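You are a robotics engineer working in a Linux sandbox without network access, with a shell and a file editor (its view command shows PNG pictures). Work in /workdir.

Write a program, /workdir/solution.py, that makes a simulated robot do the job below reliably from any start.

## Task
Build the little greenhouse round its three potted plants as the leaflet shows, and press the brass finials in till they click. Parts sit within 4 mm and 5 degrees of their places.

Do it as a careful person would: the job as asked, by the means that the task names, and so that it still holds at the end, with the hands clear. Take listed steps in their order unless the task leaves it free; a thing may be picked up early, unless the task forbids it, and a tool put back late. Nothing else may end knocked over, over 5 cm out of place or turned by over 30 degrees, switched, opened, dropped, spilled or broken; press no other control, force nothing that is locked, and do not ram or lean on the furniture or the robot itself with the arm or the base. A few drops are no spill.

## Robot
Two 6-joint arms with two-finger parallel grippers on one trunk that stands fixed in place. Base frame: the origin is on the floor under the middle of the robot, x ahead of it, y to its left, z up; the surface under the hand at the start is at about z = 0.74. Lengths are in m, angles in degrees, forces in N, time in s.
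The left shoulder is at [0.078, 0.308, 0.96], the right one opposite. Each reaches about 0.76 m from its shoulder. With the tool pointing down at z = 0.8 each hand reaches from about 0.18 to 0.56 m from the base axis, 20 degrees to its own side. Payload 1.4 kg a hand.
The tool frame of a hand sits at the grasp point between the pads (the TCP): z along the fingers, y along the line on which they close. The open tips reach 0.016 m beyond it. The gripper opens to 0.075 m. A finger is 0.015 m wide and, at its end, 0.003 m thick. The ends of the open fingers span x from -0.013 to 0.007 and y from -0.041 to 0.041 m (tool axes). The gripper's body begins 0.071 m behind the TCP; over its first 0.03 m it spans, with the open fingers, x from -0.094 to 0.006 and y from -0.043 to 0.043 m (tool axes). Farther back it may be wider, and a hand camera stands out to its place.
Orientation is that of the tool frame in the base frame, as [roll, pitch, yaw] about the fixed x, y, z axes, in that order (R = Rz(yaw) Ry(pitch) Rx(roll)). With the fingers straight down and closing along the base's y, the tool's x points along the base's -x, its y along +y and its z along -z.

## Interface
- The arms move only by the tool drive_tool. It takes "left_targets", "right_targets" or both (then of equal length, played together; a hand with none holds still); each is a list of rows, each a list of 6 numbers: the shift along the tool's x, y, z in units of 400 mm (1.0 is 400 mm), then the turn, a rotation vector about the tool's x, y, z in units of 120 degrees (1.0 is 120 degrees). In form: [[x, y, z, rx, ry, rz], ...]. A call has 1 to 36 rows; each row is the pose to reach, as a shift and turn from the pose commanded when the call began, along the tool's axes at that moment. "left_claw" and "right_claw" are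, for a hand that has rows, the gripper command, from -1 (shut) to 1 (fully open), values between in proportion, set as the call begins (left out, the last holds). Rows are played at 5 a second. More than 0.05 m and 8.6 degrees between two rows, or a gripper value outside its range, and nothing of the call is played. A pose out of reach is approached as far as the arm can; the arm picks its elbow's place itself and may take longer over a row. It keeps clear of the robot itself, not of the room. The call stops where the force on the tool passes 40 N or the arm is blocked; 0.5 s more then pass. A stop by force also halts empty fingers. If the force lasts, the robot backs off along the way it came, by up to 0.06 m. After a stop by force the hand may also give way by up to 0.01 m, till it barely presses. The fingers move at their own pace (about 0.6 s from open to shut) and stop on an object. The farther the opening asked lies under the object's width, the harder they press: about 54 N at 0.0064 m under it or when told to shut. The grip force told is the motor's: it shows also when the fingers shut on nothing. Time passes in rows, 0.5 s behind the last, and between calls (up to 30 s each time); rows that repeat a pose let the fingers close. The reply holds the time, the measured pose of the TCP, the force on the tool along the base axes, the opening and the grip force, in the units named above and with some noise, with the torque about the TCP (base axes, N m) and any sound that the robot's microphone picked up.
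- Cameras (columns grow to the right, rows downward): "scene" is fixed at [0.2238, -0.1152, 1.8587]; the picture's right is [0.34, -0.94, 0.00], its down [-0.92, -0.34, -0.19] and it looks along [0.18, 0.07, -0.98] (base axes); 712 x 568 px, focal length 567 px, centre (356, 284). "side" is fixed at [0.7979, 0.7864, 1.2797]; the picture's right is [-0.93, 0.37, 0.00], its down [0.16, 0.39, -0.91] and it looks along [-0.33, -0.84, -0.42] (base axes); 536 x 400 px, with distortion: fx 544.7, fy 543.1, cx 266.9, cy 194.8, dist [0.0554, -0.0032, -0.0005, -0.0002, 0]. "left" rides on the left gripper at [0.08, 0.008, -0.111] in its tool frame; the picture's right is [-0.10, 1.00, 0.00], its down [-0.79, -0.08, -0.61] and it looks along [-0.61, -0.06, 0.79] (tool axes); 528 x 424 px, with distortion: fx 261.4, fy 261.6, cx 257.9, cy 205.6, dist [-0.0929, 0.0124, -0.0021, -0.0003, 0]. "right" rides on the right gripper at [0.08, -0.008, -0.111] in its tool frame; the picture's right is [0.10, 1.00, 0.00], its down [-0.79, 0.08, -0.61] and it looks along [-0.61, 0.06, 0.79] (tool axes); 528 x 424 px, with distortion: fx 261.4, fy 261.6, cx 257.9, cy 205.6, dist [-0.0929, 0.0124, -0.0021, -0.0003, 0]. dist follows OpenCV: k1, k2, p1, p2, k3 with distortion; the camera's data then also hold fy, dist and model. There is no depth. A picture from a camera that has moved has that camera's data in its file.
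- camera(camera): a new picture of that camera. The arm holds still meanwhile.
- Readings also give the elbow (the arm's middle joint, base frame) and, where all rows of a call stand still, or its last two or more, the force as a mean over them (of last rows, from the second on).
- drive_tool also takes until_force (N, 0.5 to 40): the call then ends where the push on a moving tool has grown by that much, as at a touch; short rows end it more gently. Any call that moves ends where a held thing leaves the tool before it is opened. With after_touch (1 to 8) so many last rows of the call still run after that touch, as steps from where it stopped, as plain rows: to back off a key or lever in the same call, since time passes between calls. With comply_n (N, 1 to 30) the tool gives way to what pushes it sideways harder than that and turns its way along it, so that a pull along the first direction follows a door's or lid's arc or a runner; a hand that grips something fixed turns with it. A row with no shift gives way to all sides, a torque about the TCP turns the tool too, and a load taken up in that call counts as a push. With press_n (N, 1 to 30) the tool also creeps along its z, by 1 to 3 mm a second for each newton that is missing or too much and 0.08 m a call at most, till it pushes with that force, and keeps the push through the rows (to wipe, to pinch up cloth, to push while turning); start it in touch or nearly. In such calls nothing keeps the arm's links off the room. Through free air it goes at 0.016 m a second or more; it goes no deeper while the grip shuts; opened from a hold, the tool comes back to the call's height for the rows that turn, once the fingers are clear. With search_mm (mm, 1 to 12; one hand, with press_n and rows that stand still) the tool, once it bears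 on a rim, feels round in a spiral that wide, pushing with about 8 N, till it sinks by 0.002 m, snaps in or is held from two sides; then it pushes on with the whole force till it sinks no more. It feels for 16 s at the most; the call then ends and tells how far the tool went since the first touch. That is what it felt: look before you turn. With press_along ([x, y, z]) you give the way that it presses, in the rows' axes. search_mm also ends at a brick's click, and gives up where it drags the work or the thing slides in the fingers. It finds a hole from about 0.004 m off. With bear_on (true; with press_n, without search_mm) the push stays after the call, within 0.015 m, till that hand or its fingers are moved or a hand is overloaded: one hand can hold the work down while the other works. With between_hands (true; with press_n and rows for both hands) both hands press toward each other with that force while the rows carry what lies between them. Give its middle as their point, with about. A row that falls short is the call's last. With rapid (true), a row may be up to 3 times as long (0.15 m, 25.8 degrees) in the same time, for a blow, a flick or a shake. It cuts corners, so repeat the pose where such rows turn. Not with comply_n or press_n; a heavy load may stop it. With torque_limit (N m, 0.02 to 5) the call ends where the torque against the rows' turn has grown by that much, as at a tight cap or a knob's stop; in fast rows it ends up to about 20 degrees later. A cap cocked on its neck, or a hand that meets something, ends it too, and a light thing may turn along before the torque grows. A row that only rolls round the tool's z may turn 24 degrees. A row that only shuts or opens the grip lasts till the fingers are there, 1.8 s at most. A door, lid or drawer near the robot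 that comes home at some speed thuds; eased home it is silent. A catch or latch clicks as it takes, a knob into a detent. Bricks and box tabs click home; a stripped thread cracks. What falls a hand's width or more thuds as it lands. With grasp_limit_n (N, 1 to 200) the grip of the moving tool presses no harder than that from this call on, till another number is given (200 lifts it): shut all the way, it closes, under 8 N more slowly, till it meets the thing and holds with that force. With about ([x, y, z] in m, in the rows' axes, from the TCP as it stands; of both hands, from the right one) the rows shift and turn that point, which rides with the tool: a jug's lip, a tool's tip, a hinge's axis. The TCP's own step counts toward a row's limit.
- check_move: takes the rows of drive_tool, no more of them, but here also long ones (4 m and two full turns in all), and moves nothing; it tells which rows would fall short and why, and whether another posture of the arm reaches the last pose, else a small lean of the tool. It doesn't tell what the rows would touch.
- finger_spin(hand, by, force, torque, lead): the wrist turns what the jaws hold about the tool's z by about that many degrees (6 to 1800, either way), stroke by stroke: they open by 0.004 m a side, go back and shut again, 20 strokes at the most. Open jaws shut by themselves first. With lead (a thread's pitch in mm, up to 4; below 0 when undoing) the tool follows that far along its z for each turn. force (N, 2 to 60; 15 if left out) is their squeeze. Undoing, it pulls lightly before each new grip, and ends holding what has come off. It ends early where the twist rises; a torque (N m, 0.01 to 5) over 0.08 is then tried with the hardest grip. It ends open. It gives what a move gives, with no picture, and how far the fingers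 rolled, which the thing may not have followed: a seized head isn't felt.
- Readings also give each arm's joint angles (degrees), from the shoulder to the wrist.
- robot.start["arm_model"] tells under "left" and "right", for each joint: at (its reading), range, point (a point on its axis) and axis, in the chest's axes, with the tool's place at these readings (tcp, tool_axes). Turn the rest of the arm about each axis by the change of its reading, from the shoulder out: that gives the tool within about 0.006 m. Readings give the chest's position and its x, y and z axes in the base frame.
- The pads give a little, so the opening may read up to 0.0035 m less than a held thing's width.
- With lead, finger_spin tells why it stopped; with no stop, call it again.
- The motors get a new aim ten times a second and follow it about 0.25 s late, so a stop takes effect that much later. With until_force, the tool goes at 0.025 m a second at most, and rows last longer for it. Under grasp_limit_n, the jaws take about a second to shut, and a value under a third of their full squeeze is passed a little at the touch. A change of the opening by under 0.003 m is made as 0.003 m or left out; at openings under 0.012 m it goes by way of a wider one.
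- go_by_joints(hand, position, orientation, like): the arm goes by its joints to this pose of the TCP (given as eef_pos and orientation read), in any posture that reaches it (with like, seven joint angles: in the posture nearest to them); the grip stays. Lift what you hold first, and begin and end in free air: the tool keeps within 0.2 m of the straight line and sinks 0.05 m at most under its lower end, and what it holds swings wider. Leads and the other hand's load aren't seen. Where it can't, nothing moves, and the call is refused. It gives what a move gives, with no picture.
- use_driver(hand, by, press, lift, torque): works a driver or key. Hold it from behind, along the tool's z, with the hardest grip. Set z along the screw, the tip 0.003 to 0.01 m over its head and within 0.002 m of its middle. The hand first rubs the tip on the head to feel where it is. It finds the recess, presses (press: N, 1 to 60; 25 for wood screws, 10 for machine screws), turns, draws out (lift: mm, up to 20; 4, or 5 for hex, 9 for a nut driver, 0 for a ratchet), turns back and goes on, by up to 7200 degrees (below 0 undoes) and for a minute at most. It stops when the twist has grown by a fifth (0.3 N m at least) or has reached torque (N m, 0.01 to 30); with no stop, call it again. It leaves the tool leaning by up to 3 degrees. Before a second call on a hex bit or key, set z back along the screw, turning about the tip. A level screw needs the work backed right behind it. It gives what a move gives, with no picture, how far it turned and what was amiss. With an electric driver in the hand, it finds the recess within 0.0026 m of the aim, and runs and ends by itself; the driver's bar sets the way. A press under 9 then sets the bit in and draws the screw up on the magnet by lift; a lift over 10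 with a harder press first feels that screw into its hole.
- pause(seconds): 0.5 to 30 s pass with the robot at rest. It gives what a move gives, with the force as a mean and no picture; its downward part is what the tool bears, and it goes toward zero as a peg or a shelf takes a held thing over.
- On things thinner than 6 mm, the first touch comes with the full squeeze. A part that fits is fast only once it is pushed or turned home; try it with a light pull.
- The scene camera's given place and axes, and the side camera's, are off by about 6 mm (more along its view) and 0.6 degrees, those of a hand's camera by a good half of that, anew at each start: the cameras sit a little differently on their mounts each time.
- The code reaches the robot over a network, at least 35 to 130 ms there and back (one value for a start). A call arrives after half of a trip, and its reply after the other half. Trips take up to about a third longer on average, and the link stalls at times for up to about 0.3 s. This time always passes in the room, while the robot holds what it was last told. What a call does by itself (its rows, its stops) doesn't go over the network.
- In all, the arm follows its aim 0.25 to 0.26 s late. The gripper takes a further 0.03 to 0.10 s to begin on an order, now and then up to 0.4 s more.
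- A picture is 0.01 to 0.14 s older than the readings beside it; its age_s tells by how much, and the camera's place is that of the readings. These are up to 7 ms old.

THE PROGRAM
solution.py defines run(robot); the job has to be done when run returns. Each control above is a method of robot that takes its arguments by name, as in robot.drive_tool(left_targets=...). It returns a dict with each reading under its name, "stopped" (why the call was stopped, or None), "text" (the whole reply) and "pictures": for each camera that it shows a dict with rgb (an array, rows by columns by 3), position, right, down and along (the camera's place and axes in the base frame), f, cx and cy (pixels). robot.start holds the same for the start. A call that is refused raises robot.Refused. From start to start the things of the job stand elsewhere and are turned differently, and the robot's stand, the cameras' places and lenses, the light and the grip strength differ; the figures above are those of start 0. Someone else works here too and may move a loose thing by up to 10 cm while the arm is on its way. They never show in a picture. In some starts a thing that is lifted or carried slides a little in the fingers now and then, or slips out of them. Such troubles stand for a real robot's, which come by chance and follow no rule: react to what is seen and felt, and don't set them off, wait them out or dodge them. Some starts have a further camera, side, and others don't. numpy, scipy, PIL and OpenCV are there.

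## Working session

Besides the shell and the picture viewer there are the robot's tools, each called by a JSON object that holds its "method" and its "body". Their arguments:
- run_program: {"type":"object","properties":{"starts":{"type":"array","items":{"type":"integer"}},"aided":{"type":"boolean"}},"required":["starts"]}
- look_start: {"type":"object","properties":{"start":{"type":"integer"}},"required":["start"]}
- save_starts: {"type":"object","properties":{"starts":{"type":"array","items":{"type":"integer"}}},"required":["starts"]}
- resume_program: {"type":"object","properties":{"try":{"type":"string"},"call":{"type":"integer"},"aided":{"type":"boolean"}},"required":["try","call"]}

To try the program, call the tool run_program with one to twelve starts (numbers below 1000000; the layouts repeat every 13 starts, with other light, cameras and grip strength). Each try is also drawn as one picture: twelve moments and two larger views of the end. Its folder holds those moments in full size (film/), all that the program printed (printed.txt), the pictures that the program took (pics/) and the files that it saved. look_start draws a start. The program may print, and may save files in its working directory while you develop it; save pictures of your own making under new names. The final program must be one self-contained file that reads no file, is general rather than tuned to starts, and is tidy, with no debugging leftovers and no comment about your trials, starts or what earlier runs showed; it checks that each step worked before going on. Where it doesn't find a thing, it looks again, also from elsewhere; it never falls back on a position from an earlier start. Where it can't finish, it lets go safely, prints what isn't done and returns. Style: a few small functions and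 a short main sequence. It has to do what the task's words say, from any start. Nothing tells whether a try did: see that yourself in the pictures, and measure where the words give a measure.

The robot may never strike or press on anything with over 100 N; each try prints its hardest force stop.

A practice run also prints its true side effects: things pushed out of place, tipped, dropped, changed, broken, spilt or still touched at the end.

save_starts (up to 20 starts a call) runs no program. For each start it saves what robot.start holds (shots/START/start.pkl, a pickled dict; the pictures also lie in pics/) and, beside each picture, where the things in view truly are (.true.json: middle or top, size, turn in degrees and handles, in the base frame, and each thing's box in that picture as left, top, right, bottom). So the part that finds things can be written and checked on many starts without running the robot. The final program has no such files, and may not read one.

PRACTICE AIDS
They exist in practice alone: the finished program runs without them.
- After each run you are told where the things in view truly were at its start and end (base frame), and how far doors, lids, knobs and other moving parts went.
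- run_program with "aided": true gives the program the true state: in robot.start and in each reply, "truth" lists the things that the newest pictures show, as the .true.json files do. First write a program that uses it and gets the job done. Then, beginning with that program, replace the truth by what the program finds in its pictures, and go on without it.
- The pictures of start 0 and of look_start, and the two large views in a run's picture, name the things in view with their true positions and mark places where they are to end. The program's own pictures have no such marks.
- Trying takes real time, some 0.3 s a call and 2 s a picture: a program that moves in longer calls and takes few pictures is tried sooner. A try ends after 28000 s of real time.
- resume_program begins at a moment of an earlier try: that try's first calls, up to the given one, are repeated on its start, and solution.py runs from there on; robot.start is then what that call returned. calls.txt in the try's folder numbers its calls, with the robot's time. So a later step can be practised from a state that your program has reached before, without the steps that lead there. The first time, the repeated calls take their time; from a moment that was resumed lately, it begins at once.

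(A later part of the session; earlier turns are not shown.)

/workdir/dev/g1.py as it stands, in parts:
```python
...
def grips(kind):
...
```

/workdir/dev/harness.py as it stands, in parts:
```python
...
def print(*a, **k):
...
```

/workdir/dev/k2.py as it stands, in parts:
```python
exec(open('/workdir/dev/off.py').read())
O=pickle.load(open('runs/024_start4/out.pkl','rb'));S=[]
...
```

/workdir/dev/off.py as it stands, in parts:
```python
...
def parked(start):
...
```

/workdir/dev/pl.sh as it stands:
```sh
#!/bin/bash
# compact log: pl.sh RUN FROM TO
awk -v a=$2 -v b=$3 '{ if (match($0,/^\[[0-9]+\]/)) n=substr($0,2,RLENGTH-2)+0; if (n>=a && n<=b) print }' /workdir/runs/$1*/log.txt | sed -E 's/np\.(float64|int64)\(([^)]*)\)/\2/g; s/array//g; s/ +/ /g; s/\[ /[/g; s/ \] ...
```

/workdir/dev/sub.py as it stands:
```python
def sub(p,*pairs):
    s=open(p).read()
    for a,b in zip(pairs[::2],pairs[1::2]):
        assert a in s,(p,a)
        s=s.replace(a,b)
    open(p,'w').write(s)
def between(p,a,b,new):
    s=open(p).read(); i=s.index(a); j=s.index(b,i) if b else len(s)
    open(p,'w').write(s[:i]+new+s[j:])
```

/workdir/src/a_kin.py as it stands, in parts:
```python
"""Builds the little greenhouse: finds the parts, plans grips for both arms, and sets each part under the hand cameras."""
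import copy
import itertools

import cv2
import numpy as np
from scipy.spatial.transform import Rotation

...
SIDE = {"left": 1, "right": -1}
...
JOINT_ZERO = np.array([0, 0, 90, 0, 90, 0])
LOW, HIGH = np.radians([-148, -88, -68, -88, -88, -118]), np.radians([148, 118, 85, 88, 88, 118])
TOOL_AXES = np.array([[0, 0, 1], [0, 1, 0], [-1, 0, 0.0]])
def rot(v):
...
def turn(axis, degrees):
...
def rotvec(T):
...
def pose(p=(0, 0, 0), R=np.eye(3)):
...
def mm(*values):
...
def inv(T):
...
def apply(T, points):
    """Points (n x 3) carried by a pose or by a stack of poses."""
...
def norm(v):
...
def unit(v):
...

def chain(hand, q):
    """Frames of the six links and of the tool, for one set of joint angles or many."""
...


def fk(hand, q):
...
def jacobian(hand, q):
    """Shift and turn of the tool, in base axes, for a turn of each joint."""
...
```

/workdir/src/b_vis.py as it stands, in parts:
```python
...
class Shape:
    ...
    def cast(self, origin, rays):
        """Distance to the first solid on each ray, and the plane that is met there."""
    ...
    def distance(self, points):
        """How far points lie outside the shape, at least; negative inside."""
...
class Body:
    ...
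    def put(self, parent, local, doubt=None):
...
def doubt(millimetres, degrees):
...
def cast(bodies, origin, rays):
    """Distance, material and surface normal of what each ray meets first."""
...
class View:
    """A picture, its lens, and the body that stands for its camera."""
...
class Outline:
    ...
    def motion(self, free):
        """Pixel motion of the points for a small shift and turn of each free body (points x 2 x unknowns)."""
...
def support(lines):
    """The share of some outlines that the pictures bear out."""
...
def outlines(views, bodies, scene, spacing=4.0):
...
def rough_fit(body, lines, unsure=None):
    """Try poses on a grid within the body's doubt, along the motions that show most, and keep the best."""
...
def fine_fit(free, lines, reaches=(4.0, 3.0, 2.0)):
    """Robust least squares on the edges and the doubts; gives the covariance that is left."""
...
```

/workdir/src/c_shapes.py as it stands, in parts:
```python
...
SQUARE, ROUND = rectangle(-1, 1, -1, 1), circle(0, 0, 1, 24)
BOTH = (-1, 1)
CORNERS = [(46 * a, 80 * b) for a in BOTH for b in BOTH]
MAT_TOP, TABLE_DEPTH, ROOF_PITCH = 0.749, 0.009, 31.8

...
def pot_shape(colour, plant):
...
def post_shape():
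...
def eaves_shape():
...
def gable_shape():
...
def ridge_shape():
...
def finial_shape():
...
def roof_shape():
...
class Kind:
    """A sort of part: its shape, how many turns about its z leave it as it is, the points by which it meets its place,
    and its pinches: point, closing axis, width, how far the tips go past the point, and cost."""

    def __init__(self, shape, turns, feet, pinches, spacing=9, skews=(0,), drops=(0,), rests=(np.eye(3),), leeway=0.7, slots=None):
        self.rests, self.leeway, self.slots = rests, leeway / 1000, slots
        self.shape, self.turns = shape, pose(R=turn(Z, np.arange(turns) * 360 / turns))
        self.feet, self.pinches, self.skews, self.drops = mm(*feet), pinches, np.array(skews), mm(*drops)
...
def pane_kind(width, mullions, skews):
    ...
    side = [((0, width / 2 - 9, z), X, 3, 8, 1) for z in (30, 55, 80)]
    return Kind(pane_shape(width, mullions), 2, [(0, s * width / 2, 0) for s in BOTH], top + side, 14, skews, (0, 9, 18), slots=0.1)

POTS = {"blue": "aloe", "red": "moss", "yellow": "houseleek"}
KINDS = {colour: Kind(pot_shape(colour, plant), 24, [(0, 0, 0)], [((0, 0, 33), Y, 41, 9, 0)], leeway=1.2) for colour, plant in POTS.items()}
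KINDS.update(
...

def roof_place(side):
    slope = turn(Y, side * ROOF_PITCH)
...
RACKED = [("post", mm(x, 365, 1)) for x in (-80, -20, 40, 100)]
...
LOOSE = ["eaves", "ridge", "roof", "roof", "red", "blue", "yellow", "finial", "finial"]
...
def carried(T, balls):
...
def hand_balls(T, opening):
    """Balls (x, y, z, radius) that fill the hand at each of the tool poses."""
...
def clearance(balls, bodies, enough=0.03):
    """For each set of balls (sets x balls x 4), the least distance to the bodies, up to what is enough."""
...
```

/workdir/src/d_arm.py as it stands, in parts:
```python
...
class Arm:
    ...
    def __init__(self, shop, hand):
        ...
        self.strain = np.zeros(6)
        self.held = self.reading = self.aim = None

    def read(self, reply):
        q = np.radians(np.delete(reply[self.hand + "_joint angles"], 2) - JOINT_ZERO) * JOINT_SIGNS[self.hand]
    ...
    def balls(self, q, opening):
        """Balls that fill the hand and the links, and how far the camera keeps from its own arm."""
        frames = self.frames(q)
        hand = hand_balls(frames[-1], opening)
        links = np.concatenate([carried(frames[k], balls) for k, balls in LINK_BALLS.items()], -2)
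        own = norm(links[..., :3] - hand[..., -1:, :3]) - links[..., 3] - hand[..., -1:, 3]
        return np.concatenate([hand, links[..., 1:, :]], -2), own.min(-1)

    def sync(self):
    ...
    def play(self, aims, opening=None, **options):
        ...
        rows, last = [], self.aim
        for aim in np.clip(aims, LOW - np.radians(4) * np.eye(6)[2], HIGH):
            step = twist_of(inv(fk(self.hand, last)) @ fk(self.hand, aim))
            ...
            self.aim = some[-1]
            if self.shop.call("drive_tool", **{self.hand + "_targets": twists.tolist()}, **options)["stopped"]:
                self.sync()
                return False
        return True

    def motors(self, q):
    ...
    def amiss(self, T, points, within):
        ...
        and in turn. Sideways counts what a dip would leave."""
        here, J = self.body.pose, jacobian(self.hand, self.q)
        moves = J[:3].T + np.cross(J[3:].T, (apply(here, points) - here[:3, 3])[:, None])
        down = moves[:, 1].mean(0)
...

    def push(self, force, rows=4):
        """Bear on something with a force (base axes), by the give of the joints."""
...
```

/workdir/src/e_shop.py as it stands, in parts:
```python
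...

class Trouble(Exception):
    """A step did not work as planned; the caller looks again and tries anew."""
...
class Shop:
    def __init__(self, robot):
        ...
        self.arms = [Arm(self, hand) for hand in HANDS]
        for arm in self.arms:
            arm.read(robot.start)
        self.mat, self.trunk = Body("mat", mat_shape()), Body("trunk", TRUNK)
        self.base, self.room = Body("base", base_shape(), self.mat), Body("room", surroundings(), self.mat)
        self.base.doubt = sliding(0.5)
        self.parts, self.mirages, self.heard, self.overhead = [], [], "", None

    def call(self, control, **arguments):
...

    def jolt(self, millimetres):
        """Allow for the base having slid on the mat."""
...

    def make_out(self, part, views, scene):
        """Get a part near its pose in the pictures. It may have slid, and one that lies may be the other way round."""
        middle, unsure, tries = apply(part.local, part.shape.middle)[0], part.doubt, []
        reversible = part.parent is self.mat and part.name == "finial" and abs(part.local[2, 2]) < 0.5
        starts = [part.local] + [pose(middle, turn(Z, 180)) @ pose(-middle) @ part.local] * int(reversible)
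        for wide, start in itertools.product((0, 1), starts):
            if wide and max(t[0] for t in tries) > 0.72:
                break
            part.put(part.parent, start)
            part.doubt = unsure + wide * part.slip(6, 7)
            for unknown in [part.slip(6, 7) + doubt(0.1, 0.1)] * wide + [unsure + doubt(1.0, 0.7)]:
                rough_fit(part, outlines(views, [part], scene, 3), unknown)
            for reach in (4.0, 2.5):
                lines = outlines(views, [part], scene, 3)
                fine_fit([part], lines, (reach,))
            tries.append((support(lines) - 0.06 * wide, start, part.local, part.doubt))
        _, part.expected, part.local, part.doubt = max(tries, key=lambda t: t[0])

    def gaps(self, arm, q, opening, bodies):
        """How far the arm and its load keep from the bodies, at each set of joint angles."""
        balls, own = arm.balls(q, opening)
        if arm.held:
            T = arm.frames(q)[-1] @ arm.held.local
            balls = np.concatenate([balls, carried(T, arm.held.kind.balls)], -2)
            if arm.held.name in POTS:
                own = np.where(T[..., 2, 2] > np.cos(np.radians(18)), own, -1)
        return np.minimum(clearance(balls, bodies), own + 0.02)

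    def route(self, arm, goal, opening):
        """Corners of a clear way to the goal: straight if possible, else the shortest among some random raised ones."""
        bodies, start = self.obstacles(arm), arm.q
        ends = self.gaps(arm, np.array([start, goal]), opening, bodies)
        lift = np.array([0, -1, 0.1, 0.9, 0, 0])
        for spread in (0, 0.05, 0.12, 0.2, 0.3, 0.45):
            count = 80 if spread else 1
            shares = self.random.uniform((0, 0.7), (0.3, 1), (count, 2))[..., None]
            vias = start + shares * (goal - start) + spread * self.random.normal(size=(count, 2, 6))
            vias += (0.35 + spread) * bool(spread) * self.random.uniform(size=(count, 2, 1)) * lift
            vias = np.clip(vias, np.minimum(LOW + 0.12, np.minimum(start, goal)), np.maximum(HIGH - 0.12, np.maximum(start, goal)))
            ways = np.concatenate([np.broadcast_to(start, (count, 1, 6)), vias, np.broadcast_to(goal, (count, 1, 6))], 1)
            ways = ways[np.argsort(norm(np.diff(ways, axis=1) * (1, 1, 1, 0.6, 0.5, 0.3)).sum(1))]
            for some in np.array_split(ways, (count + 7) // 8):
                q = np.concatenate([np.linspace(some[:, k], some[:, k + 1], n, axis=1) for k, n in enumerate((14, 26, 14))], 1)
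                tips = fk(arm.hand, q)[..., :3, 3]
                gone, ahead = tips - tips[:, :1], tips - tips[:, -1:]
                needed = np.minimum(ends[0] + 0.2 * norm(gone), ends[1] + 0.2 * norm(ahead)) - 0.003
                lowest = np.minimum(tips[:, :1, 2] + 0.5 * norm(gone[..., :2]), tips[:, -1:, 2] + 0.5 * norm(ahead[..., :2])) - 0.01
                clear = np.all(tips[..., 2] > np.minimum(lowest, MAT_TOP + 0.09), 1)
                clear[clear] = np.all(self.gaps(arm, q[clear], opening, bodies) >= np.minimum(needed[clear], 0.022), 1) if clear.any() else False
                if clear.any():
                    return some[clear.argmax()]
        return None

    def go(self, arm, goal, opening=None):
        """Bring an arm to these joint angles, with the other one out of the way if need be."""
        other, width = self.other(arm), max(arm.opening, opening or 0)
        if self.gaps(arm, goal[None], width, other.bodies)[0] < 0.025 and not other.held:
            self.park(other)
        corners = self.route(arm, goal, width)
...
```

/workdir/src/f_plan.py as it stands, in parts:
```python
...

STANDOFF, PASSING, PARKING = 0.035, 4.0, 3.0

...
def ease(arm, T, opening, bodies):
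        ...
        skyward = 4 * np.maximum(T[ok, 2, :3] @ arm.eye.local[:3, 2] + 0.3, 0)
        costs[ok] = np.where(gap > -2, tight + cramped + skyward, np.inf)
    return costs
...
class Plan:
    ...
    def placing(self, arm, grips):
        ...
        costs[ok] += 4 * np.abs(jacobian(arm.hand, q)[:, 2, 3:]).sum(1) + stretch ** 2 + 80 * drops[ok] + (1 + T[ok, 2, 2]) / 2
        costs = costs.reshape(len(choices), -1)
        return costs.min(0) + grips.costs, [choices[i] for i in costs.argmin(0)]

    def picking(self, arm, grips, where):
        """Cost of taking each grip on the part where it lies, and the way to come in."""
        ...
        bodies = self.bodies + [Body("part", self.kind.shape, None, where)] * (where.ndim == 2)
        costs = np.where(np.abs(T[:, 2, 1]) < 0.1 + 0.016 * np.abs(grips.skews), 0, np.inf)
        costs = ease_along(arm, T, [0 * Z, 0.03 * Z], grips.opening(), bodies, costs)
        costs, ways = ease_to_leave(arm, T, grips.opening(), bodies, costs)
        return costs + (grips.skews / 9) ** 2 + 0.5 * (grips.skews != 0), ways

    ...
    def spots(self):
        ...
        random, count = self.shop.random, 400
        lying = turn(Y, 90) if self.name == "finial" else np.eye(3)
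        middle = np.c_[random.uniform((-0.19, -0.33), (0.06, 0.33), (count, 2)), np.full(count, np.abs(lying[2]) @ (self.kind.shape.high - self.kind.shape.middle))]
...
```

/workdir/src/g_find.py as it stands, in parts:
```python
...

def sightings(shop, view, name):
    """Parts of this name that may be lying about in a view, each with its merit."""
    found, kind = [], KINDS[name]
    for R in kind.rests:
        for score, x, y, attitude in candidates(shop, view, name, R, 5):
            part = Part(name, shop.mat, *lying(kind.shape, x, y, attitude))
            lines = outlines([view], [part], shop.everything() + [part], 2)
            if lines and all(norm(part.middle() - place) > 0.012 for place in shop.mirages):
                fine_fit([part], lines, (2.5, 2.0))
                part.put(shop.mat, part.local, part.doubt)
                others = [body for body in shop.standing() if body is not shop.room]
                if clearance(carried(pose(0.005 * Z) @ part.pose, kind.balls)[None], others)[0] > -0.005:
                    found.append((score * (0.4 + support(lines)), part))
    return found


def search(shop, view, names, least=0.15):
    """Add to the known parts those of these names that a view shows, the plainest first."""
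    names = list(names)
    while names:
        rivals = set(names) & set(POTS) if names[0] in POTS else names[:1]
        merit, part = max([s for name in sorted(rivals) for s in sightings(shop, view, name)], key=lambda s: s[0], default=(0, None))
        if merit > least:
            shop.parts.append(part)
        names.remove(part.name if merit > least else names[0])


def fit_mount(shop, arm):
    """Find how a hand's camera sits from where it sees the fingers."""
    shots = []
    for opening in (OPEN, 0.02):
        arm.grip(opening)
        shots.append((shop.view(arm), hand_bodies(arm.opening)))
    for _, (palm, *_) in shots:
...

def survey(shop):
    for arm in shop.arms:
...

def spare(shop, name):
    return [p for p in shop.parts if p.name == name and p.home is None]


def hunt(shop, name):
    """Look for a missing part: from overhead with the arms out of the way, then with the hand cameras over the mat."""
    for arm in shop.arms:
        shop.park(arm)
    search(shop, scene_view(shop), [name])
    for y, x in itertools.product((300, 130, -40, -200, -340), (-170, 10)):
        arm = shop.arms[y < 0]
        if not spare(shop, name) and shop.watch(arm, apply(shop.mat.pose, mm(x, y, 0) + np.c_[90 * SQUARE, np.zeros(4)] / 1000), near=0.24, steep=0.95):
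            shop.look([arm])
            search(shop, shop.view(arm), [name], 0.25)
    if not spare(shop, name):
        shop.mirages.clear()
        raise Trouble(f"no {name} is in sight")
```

View /tmp/a.jpg

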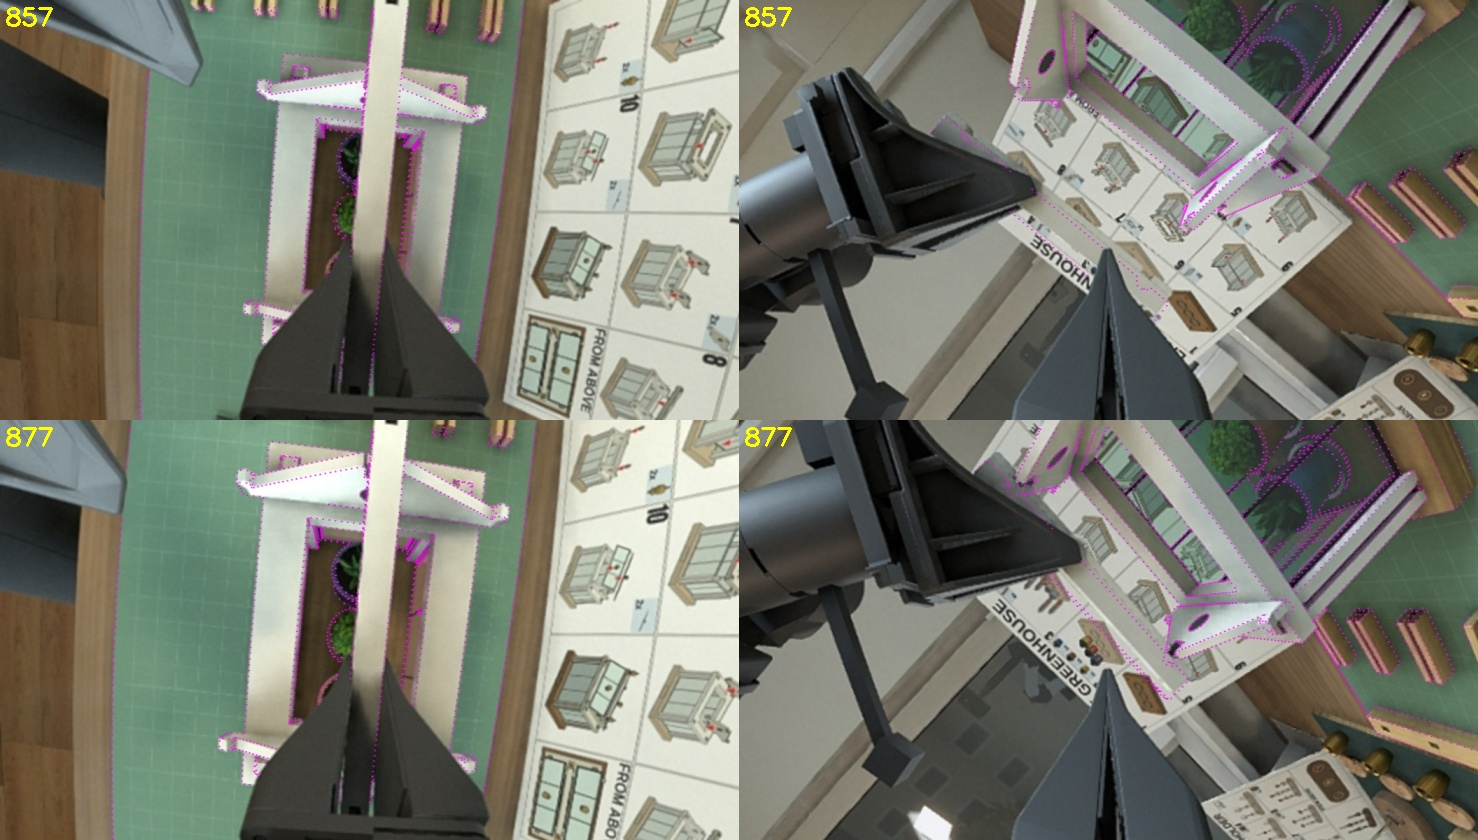

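```bash
cd /workdir; cp -r src src_023; cat > /tmp/ed1.py <<'EOF'
exec(open('/workdir/dev/sub.py').read())
sub('src/a_kin.py','[-148, -88, -68,','[-148, -88, -64,','import copy\nimport itertools\n','import copy\nimport itertools\nfrom collections import Counter\n',
'from scipy.spatial.transform import Rotation','from scipy.linalg import block_diag\nfrom scipy.spatial.transform import Rotation',
'''def chain(hand, q):''','''def shifts(T, points):
    """How points move for a small shift and turn of a pose in its own axes (points x 3 x 6)."""
    by_turn = np.cross(T[:3, :3].T, (points - T[:3, 3])[:, None]).transpose(0, 2, 1)
    return np.concatenate([np.broadcast_to(T[:3, :3], by_turn.shape), by_turn], 2)


def chain(hand, q):''')
sub('src/d_arm.py','np.clip(aims, LOW - np.radians(4) * np.eye(6)[2], HIGH)','np.clip(aims, LOW, HIGH)',
'''        self.held = self.reading = self.aim = None
''','''        self.held = self.reading = self.aim = None
        self.shunned = []
''',
'''        """Balls that fill the hand and the links, and how far the camera keeps from its own arm."""
''','''        """Balls that fill the hand and the links, and how far the hand keeps from its own arm and from where the robot
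        would stop it for the sake of its trunk."""
''',
'''        own = norm(links[..., :3] - hand[..., -1:, :3]) - links[..., 3] - hand[..., -1:, 3]
        return np.concatenate([hand, links[..., 1:, :]], -2), own.min(-1)
''','''        own = (norm(links[..., :3] - hand[..., -1:, :3]) - links[..., 3] - hand[..., -1:, 3]).min(-1)
        close = frames[-1][..., 0, 3] < 0.38
        if close.any():
            as_read = hand_balls(fk(self.hand, self.motors(q[close])), np.broadcast_to(opening, close.shape)[close])
            own[close] = np.minimum(own[close], clearance(as_read, [self.shop.trunk], 0.05) - 0.014)
        return np.concatenate([hand, links[..., 1:, :]], -2), own

    def qualms(self, T):
        """A cost for tool poses near those at which something has gone wrong."""
        return sum(1.5 * np.exp(-(norm(T[:, :3, 3] - bad[:3, 3]) / 0.06) ** 2 - norm(rotvec(inv(bad) @ T) / 0.5) ** 2) for bad in self.shunned)
''',
'''            if self.shop.call("drive_tool", **{self.hand + "_targets": twists.tolist()}, **options)["stopped"]:
                self.sync()
                return False
        return True
''','''            stopped = self.shop.call("drive_tool", **{self.hand + "_targets": twists.tolist()}, **options)["stopped"]
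            if stopped:
                self.sync()
            self.shop.check_holds()
            if stopped:
                return False
        return True
''',
'''        here, J = self.body.pose, jacobian(self.hand, self.q)
''','''        here, J = self.body.pose, jacobian(self.hand, self.q)
''')
between('src/d_arm.py','    def push(self',None,'''    def push(self, force, points, sway=0.0):
        """Bear down on points of the tool frame by the give of the joints, swaying once round by a share of the force."""
        ring = turn(Z, np.arange(0, 450, 45)) @ X * sway * force
        forces = np.vstack([np.outer([0.3, 0.6, 1], -force * Z), ring[:len(ring) * bool(sway)] - force * Z, -force * Z])
        lever = apply(self.body.pose, points).mean(0) - self.body.pose[:3, 3]
        torques = np.c_[forces, np.cross(lever, forces)] @ jacobian(self.hand, self.q)
        return self.play(self.motors(self.q) + torques / self.STIFFNESS + self.lead(np.clip(torques / 0.15, -1, 1)))
''')

sub('src/c_shapes.py',
'''    """A sort of part: its shape, how many turns about its z leave it as it is, the points by which it meets its place,
    and its pinches: point, closing axis, width, how far the tips go past the point, and cost."""

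    def __init__(self, shape, turns, feet, pinches, spacing=9, skews=(0,), drops=(0,), rests=(np.eye(3),), leeway=0.7, slots=None):
        self.rests, self.leeway, self.slots = rests, leeway / 1000, slots
''','''    """A sort of part: its shape, how many turns about its z leave it as it is, the points by which it meets its place,
    its pinches (point, closing axis, width, how far the tips go past the point, cost), and the attitudes in which it can lie."""

    def __init__(self, shape, turns, feet, pinches, rests, spacing=9, skews=(0,), drops=(0,), leeway=0.7, force=5, slots=None):
        self.rests, self.leeway, self.force, self.slots = rests, leeway / 1000, force, slots
''',
'top + side, 14, skews, (0, 9, 18), slots=0.1)','top + side, [FLAT], 14, skews, (0, 9, 18), force=4, slots=0.1)',
'MAT_TOP, TABLE_DEPTH','UPRIGHT, FLAT = np.eye(3), turn(Y, 90)\nMAT_TOP, TABLE_DEPTH')
between('src/c_shapes.py','KINDS = {colour','def roof_place','''KINDS = {colour: Kind(pot_shape(colour, plant), 24, [(0, 0, 0)], [((0, 0, 33), Y, 41, 9, 0)], [UPRIGHT, turn(Y, 81)], leeway=1.2, force=2)
         for colour, plant in POTS.items()}
KINDS.update(
    post=Kind(post_shape(), 4, [(0, 0, 0)], [((0, 0, z), Y, 18, bite, abs(z - 80) / 70 + (13 - bite) / 5)
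                                             for z in (35, 55, 75, 92, 106) for bite in (13, 8)], [FLAT], force=9),
    wide=pane_kind(150, (-25, 25), range(-20, 21, 4)),
    narrow=pane_kind(82, (0,), (0,)),
    eaves=Kind(eaves_shape(), 2, [(x, y, 0) for x, y in CORNERS],
               [((46, y, 7), X, 24, 5, abs(y) / 50) for y in (-36, -18, 0, 18, 36)]
               + [((x, 73.5, 7), Y, 37, 5, 0.4 + abs(x) / 50) for x in (-15, 0, 15)], [UPRIGHT], 12),
    gable=Kind(gable_shape(), 2, [(0, 24 * s, 0) for s in BOTH],
               [((0, y, z), X, 6, 9, y / 30) for y, z in ((0, 32), (12, 38), (26, 31), (45, 21))] + [((0, 0, 2), Y, 48, 3, 1)],
               [FLAT], leeway=0.4),
    ridge=Kind(ridge_shape(), 2, [(0, 66 * s, 0) for s in BOTH],
               [((0, y, 11), X, 12, 7, y / 45) for y in (0, 20, 45, 72)] + [((0, 25, 9), Z, 18, 5, 1)], [UPRIGHT, FLAT], leeway=0.5),
    finial=Kind(finial_shape(), 24, [(0, 0, 0)], [((0, 0, 19), Y, 12, 4, 0)], [FLAT], leeway=0.4),
    roof=Kind(roof_shape(), 2, [(29 * a, 66 * b, 0) for a in BOTH for b in BOTH],
              [((0, 0, 14), turn(Z, a) @ X, 12, 6, 0) for a in range(0, 180, 15)]
              + [((x, 71, 1.4), Z, 3, 8, 1.5) for x in (-12, 12)] + [((20, y, 1.4), Z, 3, 8, 1) for y in (-50, 50)], [UPRIGHT], 14, force=2))


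''')

sub('src/e_shop.py',
'''        for arm in self.arms:
            arm.read(robot.start)
''','''        for arm in self.arms:
            arm.read(robot.start)
            arm.lens = View(robot.start["pictures"][arm.hand], arm.eye)
''',
'''        self.parts, self.mirages, self.heard, self.overhead = [], [], "", None
''','''        self.parts, self.mirages, self.leads, self.berths, self.heard, self.overhead = [], [], [], [], "", None
''',
'''    def jolt(self''','''    def forget(self, part):
        """Give a part up as lost, and note where to look for it first."""
        self.parts.remove(part)
        self.leads.append(apply(inv(self.mat.pose), part.middle())[0] * (1, 1, 0))
        for arm in self.arms:
            arm.held = None if arm.held is part else arm.held

    def check_holds(self):
        for arm in self.arms:
            if (part := arm.held) and arm.opening < max(part.width - 0.005, 0.0009):
                self.forget(part)
                raise Trouble(f"the {part.name} has slipped out")

    def jolt(self''')
between('src/e_shop.py','    def make_out','    def gaps','''    def make_out(self, part, views, scene):
        """Get a part near its pose in the pictures. It may have slid or swung, and one that lies may be the other way round."""
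        middle, unsure, tries = apply(part.local, part.shape.middle)[0], part.doubt, []
        reversible = part.parent is self.mat and part.name in ("finial", "post") and abs(part.local[2, 2]) < 0.5
        starts = [part.local] + [pose(middle, turn(Z, 180)) @ pose(-middle) @ part.local] * int(reversible)
        swung = []
        if part.parent.name == "hand":
            down = -part.parent.pose[2, :3] * (1, 0, 1)
            swung = [pose(way * down, turn(Y, angle)) @ part.local for way in (0, 0.012) for angle in (0, -18, 18, -40, 40)][1:]
        for wide, enough, some in ((0, 1, starts), (1, 0.72, starts), (1, 0.45, swung)):
            for start in some if max([t[0] for t in tries], default=0) <= enough else ():
                part.put(part.parent, start)
                part.doubt = unsure + wide * part.slip(6, 7)
                for unknown in [part.slip(6, 7) + doubt(0.1, 0.1)] * wide + [unsure + doubt(1.0, 0.7)]:
                    rough_fit(part, outlines(views, [part], scene, 3), unknown)
                for reach in (4.0, 2.5):
                    lines = outlines(views, [part], scene, 3)
                    fine_fit([part], lines, (reach,))
                tries.append((support(lines) - 0.06 * wide - 0.06 * (some is swung), start, part.local, part.doubt))
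        _, part.expected, part.local, part.doubt = max(tries, key=lambda t: t[0])

    def insight(self, arm, part, free):
        """What a look from an arm would tell of some bodies, going by the edges near the feet of a held part."""
        feet, H = apply(part.pose, part.kind.feet), 0
        near = [b for b in [self.base] + self.parts if b.shape.distance(apply(inv(b.pose), feet)).min() < 0.04]
        for o in outlines([arm.lens], near, self.everything(), 6):
            J = np.einsum("ni,nij->nj", o.normal, o.motion(free))
            away = norm(apply(o.body.pose, o.points)[:, None] - feet).min(1)
            H = H + J.T @ (J * (o.worth * o.sure / (1 + (away / 0.03) ** 2))[:, None])
        return H

    def blur(self, arm, watcher, ways):
        """For each set of the watcher's joint angles, the millimetres of doubt that would be left about the held part's feet."""
        part, blurs = arm.held, []
        free, feet = [arm.body, part, watcher.body], apply(part.pose, part.kind.feet)
        known = np.linalg.inv(block_diag(doubt(3, 1), part.slip(3, 4) + doubt(1, 1), doubt(3, 1))) + self.insight(arm, part, free)
        J = np.concatenate([shifts(body.pose, feet) for body in free[:2]], 2) * np.array([1, 1, 0.4])[:, None]
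        for q in ways:
            watcher.show(q)
            left = np.linalg.inv(known + self.insight(watcher, part, free))[:12, :12]
            blurs.append(1000 * np.sqrt(np.einsum("nij,jk,nik->n", J, left, J).mean()))
        watcher.show(watcher.q)
        return np.array(blurs)

''')
between('src/e_shop.py','    def gaps',None,'''    def gaps(self, arm, q, opening, bodies):
        """How far the arm and its load keep from the bodies, at each set of joint angles."""
        balls, own = arm.balls(q, opening)
        if arm.held:
            balls = np.concatenate([balls, carried(arm.frames(q)[-1] @ arm.held.local, arm.held.kind.balls)], -2)
        return np.minimum(clearance(balls, bodies), own + 0.02)

    def kept_upright(self, arm, ways):
        """These ways with more corners, each turned so that the held pot stands upright there."""
        inner = np.concatenate([np.linspace(ways[:, k], ways[:, k + 1], n + 1, axis=1)[:, 1:] for k, n in enumerate((1, 5, 1))], 1)[:, :-1]
        T = arm.frames(inner)[-1] @ arm.held.local
        inner = arm.ik(pose(T[..., :3, 3], rot(np.cross(T[..., :3, 2], Z)) @ T[..., :3, :3]) @ inv(arm.held.local))
        ways = np.concatenate([ways[:, :1], inner, ways[:, -1:]], 1)
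        halfway = arm.frames((ways[:, 1:] + ways[:, :-1]) / 2)[-1] @ arm.held.local
        return ways[np.all(arm.room(inner) > 2, 1) & np.all(halfway[..., 2, 2] > 0.93, 1)]

    def route(self, arm, goal, opening):
        """Corners of a clear way to the goal: straight if possible, else the shortest among some random raised ones."""
        bodies, start = self.obstacles(arm), arm.q
        ends = self.gaps(arm, np.array([start, goal]), opening, bodies)
        upright = arm.held and arm.held.name in POTS and (arm.frames(np.array([start, goal]))[-1] @ arm.held.local)[:, 2, 2].min() > 0.95
        lift = np.array([0, -1, 0.1, 0.9, 0, 0])
        for spread in (0, 0.05, 0.12, 0.2, 0.3, 0.45, 0.15, 0.3):
            count = 80 if spread else 1
            shares = self.random.uniform((0, 0.7), (0.3, 1), (count, 2))[..., None]
            vias = start + shares * (goal - start) + spread * self.random.normal(size=(count, 2, 6))
            vias += (0.35 + spread) * bool(spread) * self.random.uniform(size=(count, 2, 1)) * lift
            vias = np.clip(vias, np.minimum(LOW + 0.12, np.minimum(start, goal)), np.maximum(HIGH - 0.12, np.maximum(start, goal)))
            ways = np.concatenate([np.broadcast_to(start, (count, 1, 6)), vias, np.broadcast_to(goal, (count, 1, 6))], 1)
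            ways = self.kept_upright(arm, ways) if upright else ways
            ways = ways[np.argsort(norm(np.diff(ways, axis=1) * (1, 1, 1, 0.6, 0.5, 0.3)).sum(1))]
            for some in (ways[i:i + 8] for i in range(0, len(ways), 8)):
                counts = [14] + [26 // (ways.shape[1] - 3)] * (ways.shape[1] - 3) + [14]
                q = np.concatenate([np.linspace(some[:, k], some[:, k + 1], n, axis=1) for k, n in enumerate(counts)], 1)
                tips = fk(arm.hand, q)[..., :3, 3]
                gone, ahead = tips - tips[:, :1], tips - tips[:, -1:]
                needed = np.minimum(ends[0] + 0.2 * norm(gone), ends[1] + 0.2 * norm(ahead)) - 0.003
                lowest = np.minimum(tips[:, :1, 2] + 0.5 * norm(gone[..., :2]), tips[:, -1:, 2] + 0.5 * norm(ahead[..., :2])) - 0.01
                clear = np.all(tips[..., 2] > np.minimum(lowest, MAT_TOP + 0.09), 1)
                clear[clear] = np.all(self.gaps(arm, q[clear], opening, bodies) >= np.minimum(needed[clear], 0.022), 1) if clear.any() else False
                if clear.any():
                    return some[clear.argmax()]
        return None

    def draw_off(self, arm):
        """Move a hand a little backward or upward, by the way with the most room."""
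        T = arm.body.pose
        ways = np.array([unit(k * Z - (1 - k) * T[:3, 2] + 1e-6) for k in (0.5, 0.75, 0.25, 1, 0)])
        q = arm.ik(pose(ways[:, None] * STANDOFF * np.array([0.2, 0.45, 0.7, 1])[:, None]) @ T)
        gaps = self.gaps(arm, q, arm.opening, self.obstacles(arm))
        way = ways[(gaps.min(1) + 0.1 * gaps.mean(1) + 0.002 * np.minimum(arm.room(q).min(1) - 2, 0)).argmax()]
        arm.line(pose(STANDOFF * way) @ T, 0.007)

    def go(self, arm, goal, opening=None, alone=False):
        """Bring an arm to these joint angles, with the other one out of the way if need be."""
        other, width = self.other(arm), max(arm.opening, opening or 0)
        movable = not (alone or other.held)
        if movable and self.gaps(arm, goal[None], width, other.bodies)[0] < 0.025:
            self.park(other)
        if self.gaps(arm, arm.q[None], width, self.obstacles(arm))[0] < 0.008:
            self.draw_off(arm)
        corners = self.route(arm, goal, width)
        if corners is None and movable:
            self.park(other)
            corners = self.route(arm, goal, width)
        if corners is None:
            self.draw_off(arm)
            corners = self.route(arm, goal, width)
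        if corners is None or not arm.travel(corners, opening):
            arm.shunned.append(arm.frames(goal)[-1])
            raise Trouble(f"no clear way for the {arm.hand} arm")

    def resting(self, arm):
        return np.radians([55 * SIDE[arm.hand], 0, -5, 75, 0, 0])

    def park(self, arm):
        if norm(arm.q - self.resting(arm)) > 0.15:
            self.go(arm, self.resting(arm), alone=True)

    def clear_away(self):
        """Park both arms, the one with more room first."""
        for arm in sorted(self.arms, key=lambda a: -SIDE[a.hand] * a.body.pose[1, 3]):
            self.park(arm)

    def watch(self, arm, points, keep_off=(), near=0.2, steep=0.6, judge=None):
        """Bring an arm's camera to where it sees the points best, clear of the given bodies. A judge may add costs of its own."""
        count, middle = 2500, points.mean(0)
        back = turn(Z, self.random.uniform(0, 360, count)) @ turn(Y, self.random.uniform(5, 80, count)) @ Z
        side = unit(np.cross(Z, back))
        aimed = np.stack([side, np.cross(-back, side), -back], -1) @ turn(Z, self.random.uniform(-180, 180, count)) @ turn(X, -19)
        q = np.vstack([arm.q, arm.ik(pose(middle + back * self.random.uniform(near, near + 0.14, (count, 1)), aimed) @ inv(arm.eye.local))])
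        q = q[((arm.room(q) > 6) & (np.abs(q[:, 4]) < 1.1)) | (np.arange(len(q)) == 0)]
        balls, own = arm.balls(q, 0.0)
        clear = (own > 0.01) & (clearance(balls, self.standing() + list(keep_off), 0.04) > 0.03)
        if not clear.any():
            return False
        q = q[clear]
        tools = arm.frames(q)[-1]
        eyes = tools @ arm.eye.local
        seen = apply(inv(eyes), points)
        framed = (np.abs(seen[..., 0]) < 0.75 * seen[..., 2]) & (np.abs(seen[..., 1] + 0.38 * seen[..., 2]) < 0.32 * seen[..., 2])
        costs = 6 * norm(seen).mean(1) + 4 * (1 - framed.mean(1)) + 0.25 * norm(q - arm.q) + 0.4 * (norm(q - arm.q) > 0) + 2 * arm.qualms(tools)
        costs += 1.5 * (unit(eyes[:, :3, 3] - middle)[:, 2] - steep) ** 2
        best = np.argsort(costs)[:60]
        for i in best:
            rays = points - eyes[i, :3, 3]
            costs[i] += 4 * np.mean(cast(self.standing() + list(keep_off), eyes[i, :3, 3], unit(rays))[0] < norm(rays) - 0.02)
        best = best[np.argsort(costs[best])[:24]]
        goal = q[best[(costs[best] + (judge(q[best]) if judge else 0)).argmin()]]
        if norm(goal - arm.q) > 0:
            self.go(arm, goal, 0.0)
        return True
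''')
sub('src/e_shop.py','class Trouble(Exception):','STANDOFF = 0.035\n\n\nclass Trouble(Exception):')
sub('src/f_plan.py','STANDOFF, PASSING, PARKING = 0.035, 4.0, 3.0','PASSING, PARKING = 4.0, 3.0',
'tight + cramped + skyward, np.inf)','tight + cramped + skyward + arm.qualms(T[ok]), np.inf)',
'''        costs = costs.reshape(len(choices), -1)
        return costs.min(0) + grips.costs,''','''        costs = costs.reshape(len(choices), -1)
        seen = apply(inv(grips.poses @ arm.eye.local), self.kind.feet)
        unseen = np.any(np.abs(seen[..., :2]) > seen[..., 2:] * (0.9, 0.62), -1).mean(1)
        return costs.min(0) + grips.costs + unseen,''',
'''        costs = np.where(np.abs(T[:, 2, 1]) < 0.1 + 0.016 * np.abs(grips.skews), 0, np.inf)
''','''        askew = np.abs(T[:, 2, 1]) > 0.1 + 0.016 * np.abs(grips.skews)
        costs = np.where(askew, 3 if where.ndim == 2 and np.abs(where[2, :3]).max() < 0.995 else np.inf, 0.0)
''',
'(grips.skews / 9) ** 2 + 0.5 * (grips.skews != 0), ways','(grips.skews / 9) ** 2 + 0.5 * (grips.skews != 0) + grips.costs * np.abs(grips.skews) / 8, ways',
'''lying = turn(Y, 90) if self.name == "finial" else np.eye(3)''','''lying = self.kind.rests[0]''')
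EOF
python /tmp/ed1.py; grep -n "park\|forget\|check_hold" src/g_find.py src/h_work.py | wc -l; bash dev/pl.sh 023_start2 1000 1131 | grep -v look
```

```text
13
[1000] take ('finial', 'right', 'at', ([-237.8, 310.7, -3.3]), 'tilt', 45.0, 'skew', 0, ([-8.5, 0 , 27.5]))
[1024] settle False 14 [-0.3 -0.9 -1.9] [0.5 0.7 0.9] n 1.0 bend 90
[1026] set_in_place ('right', 'opening', 11.5, 'tilt', 45.0, 'drop', 0.0)
[1040] settle True 8 [0 -0.3 1.4] [0.4 -0.1 -0.5] n 0.7 bend 69
[1043] dip 11.1 [-0.1 0.2 -11.9] F [-2.9 -0.1 1.4]
[1047] sink False 4 [[-2.0, -4.8, -1.5]] F [-4.9 0.4 2.4]
[1052] Trying again: the finial does not go in.
[1052] set_in_place ('right', 'opening', 11.5, 'tilt', 46.0, 'drop', 0.0)
[1060] settle True 4 [0.2 -0.1 -0.5] [-0.2 -0.7 0] n 0.5 bend 68
[1063] dip 12.7 [-0.2 0.1 -12.2] F [-1.8 0.8 1.]
[1066] sink True 3 [[0.3, -1.4, -1.1]] F [-3.7 0.4 0.2]
[1070] push [0 0 -6.] [-0.9 -0.6 -2.5 -0.4 0.5 0] F [0.4 -0.9 8.2] op 11.5
[1071] REPLY drive_tool None snap
[1071] push [0 0 -8.5] [-0.9 0.4 -1.9 0.2 0.6 0] F [0.7 -1.1 10.9] op 11.5
[1077] DONE finial [0.4 1.4 1.1 -0.2 -0.2 0]
[1077] === 16 finial t=1626 real=1515
[1077] take ('finial', 'left', 'at', ([-162.9, 466.6, -3.1]), 'tilt', 23.0, 'skew', 0, ([-11.1, 0 , 23.6]))
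[1101] settle False 14 [5.5 0.3 -0.2] [0.5 -1.5 0.1] n 4.7 bend 128
[1103] set_in_place ('left', 'opening', 11.5, 'tilt', 69.0, 'drop', 0.0)
[1117] settle True 8 [-0.1 -0.1 1.8] [0.1 -0.3 1.] n 0.8 bend 19
[1118] dip 10.2 [1.5 -1. -8.6] F [-5.1 0.5 4.5]
[1120] sink True 2 [[0.7, 0.2, 0.6]] F [3.5 0.6 3.3]
[1124] push [0 0 -6.] [-1.9 0.3 -5.3 -1. 0.9 -0.3] F [2. 0.3 8.8] op 11.5
[1125] REPLY drive_tool None snap
[1125] push [0 0 -8.5] [-0.2 0.3 -2.8 -1.1 1.1 -0.3] F [-2. 1.3 12.1] op 11.5
[1131] DONE finial [-0.1 0.5 1.1 -0.1 -0.1 0]
[1131] === 17 roof t=1701 real=1580
[1131] take ('roof', 'right', 'at', ([-115.9, -306. , -0.4]), 'tilt', 7.0, 'skew', 0, ([0.7, -1.1, 23.9]))
```

```bash
cd /workdir; cat dev/f1.py | head -30; cat > /tmp/ed2.py <<'EOF'
exec(open('/workdir/dev/sub.py').read())
between('src/g_find.py','def sightings','def fit_mount','''def sightings(shop, view, name):
    """Parts of this name that a view may show, lying about or standing in a berth, each with its merit."""
    kind, close, found = KINDS[name], view.eye is not shop.overhead, []
    guesses = [(score, Part(name, shop.mat, *lying(kind.shape, x, y, attitude))) for R in kind.rests[:1 + close]
               for score, x, y, attitude in candidates(shop, view, name, R, 5)]
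    guesses += [(None, Part(name, parent, place, doubt(1.5, 1.5))) for what, parent, place in shop.berths if what == name and close]
    for score, part in guesses:
        lines = outlines([view], [part], shop.everything() + [part], 2)
        if lines and all(norm(part.middle() - place) > 0.012 for place in [p.middle() for p in shop.parts] + shop.mirages * (not close)):
            fine_fit([part], lines, (2.5, 2.0))
            part.put(part.parent, part.local, part.doubt)
            others = [body for body in shop.standing() if body is not shop.room]
            if score is None:
                found.append((2.5 * (support(lines) - 0.45), part))
            elif clearance(carried(pose(0.005 * Z) @ part.pose, kind.balls)[None], others)[0] > -0.005:
                found.append((score * (0.4 + support(lines)), part))
    return found


def search(shop, view, least):
    """Add to the known parts the missing ones that a view shows, the plainest first. Gives them with their merits."""
    names, found = missing(shop), []
    while names:
        rivals = set(names) & set(POTS) if names[0] in POTS else names[:1]
        merit, part = max([s for name in sorted(rivals) for s in sightings(shop, view, name)], key=lambda s: s[0], default=(0, None))
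        if merit > least:
            shop.parts.append(part)
            found.append((merit, part))
        names = names[:names.index(part.name)] + names[names.index(part.name) + 1:] if merit > least else [n for n in names if n not in rivals]
    return found


''')
between('src/g_find.py','def survey',None,'''def spare(shop, name):
    return [p for p in shop.parts if p.name == name and p.home is None]


def missing(shop):
    return list((Counter(LOOSE + [name for name, _ in RACKED]) - Counter(p.name for p in shop.parts)).elements())


def peer(shop, spot):
    """Search round a spot of the mat with a hand camera."""
    points = apply(shop.mat.pose, spot + np.c_[0.08 * SQUARE, np.zeros(4)])
    for arm in shop.arms[::1 if points[:, 1].mean() > 0 else -1]:
        if missing(shop) and shop.watch(arm, points, near=0.22, steep=0.9):
            shop.look([arm])
            return search(shop, shop.view(arm), 0.25)


def take_stock(shop, needed):
    """See from overhead that the spare parts lie where they did, and look for the missing ones: where they were last
    known to be, from overhead, and at last all over the mat."""
    while shop.leads:
        peer(shop, shop.leads.pop())
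    shop.clear_away()
    view = scene_view(shop)
    for part in [p for p in shop.parts if p.name in LOOSE and p.home is None]:
        lines = outlines([view], [part], shop.everything(), 2)
        if sum(o.worth.sum() for o in lines) > 12 and support(lines) < 0.3:
            shop.parts.remove(part)
    for merit, part in search(shop, view, 0.1):
        if merit < 0.4:
            shop.mirages.append(part.middle())
            shop.forget(part)
    while shop.leads:
        peer(shop, shop.leads.pop())
    if missing(shop) != shop.given_up or not spare(shop, needed):
        for y, x in itertools.product((420, 270, 120, -30, -180, -330), (-180, 10)):
            peer(shop, mm(x, y, 0))
    shop.given_up = missing(shop)


def survey(shop):
    for arm in shop.arms:
        arm.sync()
        arm.travel(np.array([arm.q, shop.resting(arm)]))
    if not any(find_kit(shop, shop.picture("scene")) for _ in range(3)):
        raise Trouble("the kit is not in sight")
    search(shop, scene_view(shop), 0.4)
    for arm in shop.arms:
        get_bearings(shop, arm)
''')
sub('src/e_shop.py','''        self.parts, self.mirages, self.leads, self.berths, self.heard, self.overhead = [], [], [], [], "", None
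''','''        self.parts, self.mirages, self.leads, self.given_up, self.heard, self.overhead = [], [], [], [], "", None
        self.berths = [(name, self.mat, pose(place)) for name, place in RACKED]
''')
EOF
python /tmp/ed2.py
cat > dev/f2.py <<'EOF'
exec(open('/workdir/dev/off.py').read())
for start in map(int,sys.argv[1:]):
    shop,L=parked(start);pic=L['scene'];t=time.time()
    find_kit(shop,pic);view=View(pic,shop.overhead);F=search(shop,view,0.1)
    s=f'{start}:'
    for m,p in F:
        l=outlines([view],[p],shop.everything(),2);a=support(l);w=sum(o.worth.sum() for o in l);keep=p.local;b=[]
        for d in ((.012,0,0),(0,.012,0),(-.03,-.03,0),(.05,-.02,0)):
            p.local=pose(d)@keep;b.append(support(outlines([view],[p],shop.everything(),2)))
        p.local=keep;s+=f' {p.name[:4]} m{m:.2f} s{a:.2f}/{max(b):.2f} w{w:.0f}|'
    print(s.replace('0.','.'),f'{time.time()-t:.0f}s',flush=True)
EOF
python - <<'EOF'
import pickle
L=pickle.load(open('/workdir/runs/009_start1/log.pkl','rb'));print(L.keys())
EOF
```

```text
exec(open('/workdir/dev/b1.py').read().split("if __name__")[0])
ZS=[16,6,-6,-18,-30,-42,-52,-62]
F={}
for k,(xl,xh,yi,yo) in enumerate([(-6,5,0,2.5),(-15,5.5,0,4.5),(-27,6,0,7.5),(-39,6,0.3,13),(-52,6,.8,20),(-70,6,1.3,27),(-88,6,1.8,31),(-88,6,2,31)]):
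    F.update({f'xl{k}':xl,f'xh{k}':xh,f'yi{k}':yi,f'yo{k}':yo})
def make(d):
    S={}
    for s,n in((1,'fp'),(-1,'fm')):
        sec=[np.insert(rectangle(d[f'xl{k}'],d[f'xh{k}'],s*d[f'yi{k}'],s*d[f'yo{k}']),2,z,1) for k,z in enumerate(ZS)]
        S[n]=Shape([(a,b,'finger') for a,b in zip(sec,sec[1:])])
    return S
BODY=Shape([block(-44,0,104,100,-105,-58,'clutter'),block(-44,0,70,70,-200,-100,'clutter')])
S=make(F);bodies=[];jobs=[];free=[];mounts={}
def fingers(hand,opening):
    f=[Body(n,S[n],hand,pose((0,s*opening/2,0))) for s,n in((1,'fp'),(-1,'fm'))];bodies.extend(f);return f
NOM={h:pose((0.08,s*0.008,-0.111),rot(np.radians(v))) for h,s,v in(('left',1,(-28.4,-31.35,91.8)),('right',-1,(-30.5,-27.7,81.15)))}
def own(key,p,h,opening,name):
    if key not in mounts:
        hand=Body('hand',BODY);eye=Body('eye');eye.put(hand,NOM[h],doubt(2,0.4));mounts[key]=eye;free.append(eye);first=True
    else: first=False
    eye=mounts[key];f=fingers(eye.parent,opening);v=View(p,eye);v.raw=p['rgb'];v.n=name
    if first: rough_fit(eye,outlines([v],f,f+[eye.parent]))
    jobs.append((v,f,f+[eye.parent]))
for run in('004_start9','004_start4'):
    P=pics(run)
    for n,l in P.items():
        if n.startswith('own'): own((run,l['cam']),l['pictures'][l['cam']],l['cam'],l[l['cam']+'_opening'],n)
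    for n,l in P.items():
        if n.startswith('other'):
            p=l['pictures']['left'];own((run,'left'),p,'left',0.075,n)
dict_keys(['scene', ('left', 0.075), ('left', 0.0), ('right', 0.075), ('right', 0.0)])
```

```bash
cd /workdir; python - <<'EOF'
import pickle
L=pickle.load(open('/workdir/runs/009_start1/log.pkl','rb'));print(type(L['scene']), L['scene'].keys() if hasattr(L['scene'],'keys') else [type(x) for x in L['scene']])
EOF
(python dev/f2.py 0 1 2 3 4 5 > /tmp/o1 2>&1 &  python dev/f2.py 6 7 8 9 10 11 > /tmp/o2 2>&1; wait); cat /tmp/o1 /tmp/o2
```

```text
<class 'dict'> dict_keys(['position', 'right', 'down', 'along', 'f', 'cx', 'cy', 'age_s', 'rgb'])
0: eave m.60 s.81/.38 w372| ridg m.60 s.97/.83 w106| roof m.56 s.98/.54 w244| roof m.33 s.79/.23 w259| yell m.57 s.95/.22 w40| red m.43 s.67/.33 w36| blue m.39 s.77/.16 w40| fini m.48 s.79/.31 w14| fini m.47 s.80/.35 w14| 12s
1: eave m.62 s.83/.38 w437| ridg m.61 s.98/.78 w121| roof m.59 s.98/.55 w262| roof m.57 s.98/.57 w295| yell m.65 s.95/.14 w42| red m.57 s.82/.19 w41| blue m.49 s.92/.19 w42| fini m.54 s.86/.32 w23| fini m.41 s.59/.52 w20| 12s
2: eave m.34 s.99/.46 w147| ridg m.64 s.97/.79 w113| roof m.60 s.98/.57 w236| roof m.57 s.98/.34 w239| red m.54 s.87/.18 w39| yell m.46 s.86/.16 w41| blue m.43 s.89/.17 w40| fini m.39 s.69/.14 w22| fini m.35 s.65/.39 w20| 12s
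3: eave m.43 s.76/.40 w360| ridg m.64 s.89/.75 w112| roof m.52 s.97/.55 w256| roof m.48 s.96/.52 w265| yell m.59 s.94/.18 w40| blue m.48 s.86/.21 w41| red m.29 s.53/.20 w40| fini m.59 s.85/.08 w16| fini m.57 s.85/.04 w15| 10s
4: eave m.62 s.85/.39 w421| ridg m.61 s.97/.79 w120| roof m.63 s.99/.56 w253| roof m.39 s.87/.08 w292| red m.39 s.56/.17 w42| yell m.36 s.89/.15 w48| blue m.32 s.89/.20 w43| fini m.55 s.84/.41 w20| fini m.11 s.00/.01 w7| 11s
5: eave m.44 s.90/.49 w361| ridg m.46 s.94/.73 w86| roof m.57 s.99/.53 w237| roof m.25 s.77/.57 w255| blue m.42 s.86/.22 w43| yell m.34 s.91/.13 w43| red m.22 s.52/.16 w59| fini m.55 s.82/.23 w19| fini m.38 s.72/.27 w21| 11s
6: eave m.68 s.92/.42 w301| ridg m.61 s.97/.86 w65| roof m.52 s.98/.53 w212| roof m.50 s.99/.52 w219| red m.44 s.59/.16 w32| yell m.34 s.77/.24 w34| blue m.33 s.75/.14 w37| fini m.46 s.78/.41 w9| fini m.42 s.73/.41 w8| 12s
7: eave m.50 s.94/.45 w333| ridg m.68 s.97/.81 w116| roof m.54 s.98/.50 w220| roof m.53 s.98/.56 w248| red m.53 s.74/.14 w40| yell m.40 s.85/.27 w43| blue m.33 s.85/.21 w43| fini m.58 s.88/.29 w18| fini m.17 s.28/.25 w19| 12s
8: eave m.65 s.97/.40 w299| ridg m.54 s.76/.60 w89| roof m.51 s.89/.53 w223| roof m.46 s.90/.04 w223| red m.47 s.65/.19 w37| yell m.45 s.94/.27 w32| blue m.32 s.64/.26 w35| fini m.37 s.58/.32 w10| fini m.16 s.39/.11 w10| 11s
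9: eave m.67 s.87/.40 w446| ridg m.62 s.97/.79 w126| roof m.64 s.98/.53 w286| roof m.63 s.99/.55 w263| red m.49 s.69/.14 w44| blue m.46 s.90/.11 w44| yell m.45 s.91/.23 w44| fini m.51 s.79/.11 w21| fini m.47 s.77/.06 w22| 13s
10: eave m.58 s.75/.36 w393| ridg m.62 s.97/.74 w104| roof m.58 s.99/.54 w246| roof m.55 s.98/.56 w269| yell m.55 s.85/.18 w39| blue m.51 s.93/.12 w41| red m.50 s.72/.12 w43| fini m.40 s.69/.10 w21| fini m.26 s.58/.30 w19| 11s
11: eave m.58 s.79/.37 w424| ridg m.57 s.96/.74 w121| roof m.56 s.98/.56 w284| roof m.55 s.97/.55 w256| yell m.54 s.86/.15 w43| red m.51 s.76/.16 w51| blue m.46 s.85/.17 w43| fini m.59 s.81/.00 w21| fini m.42 s.63/.32 w20| 10s
```

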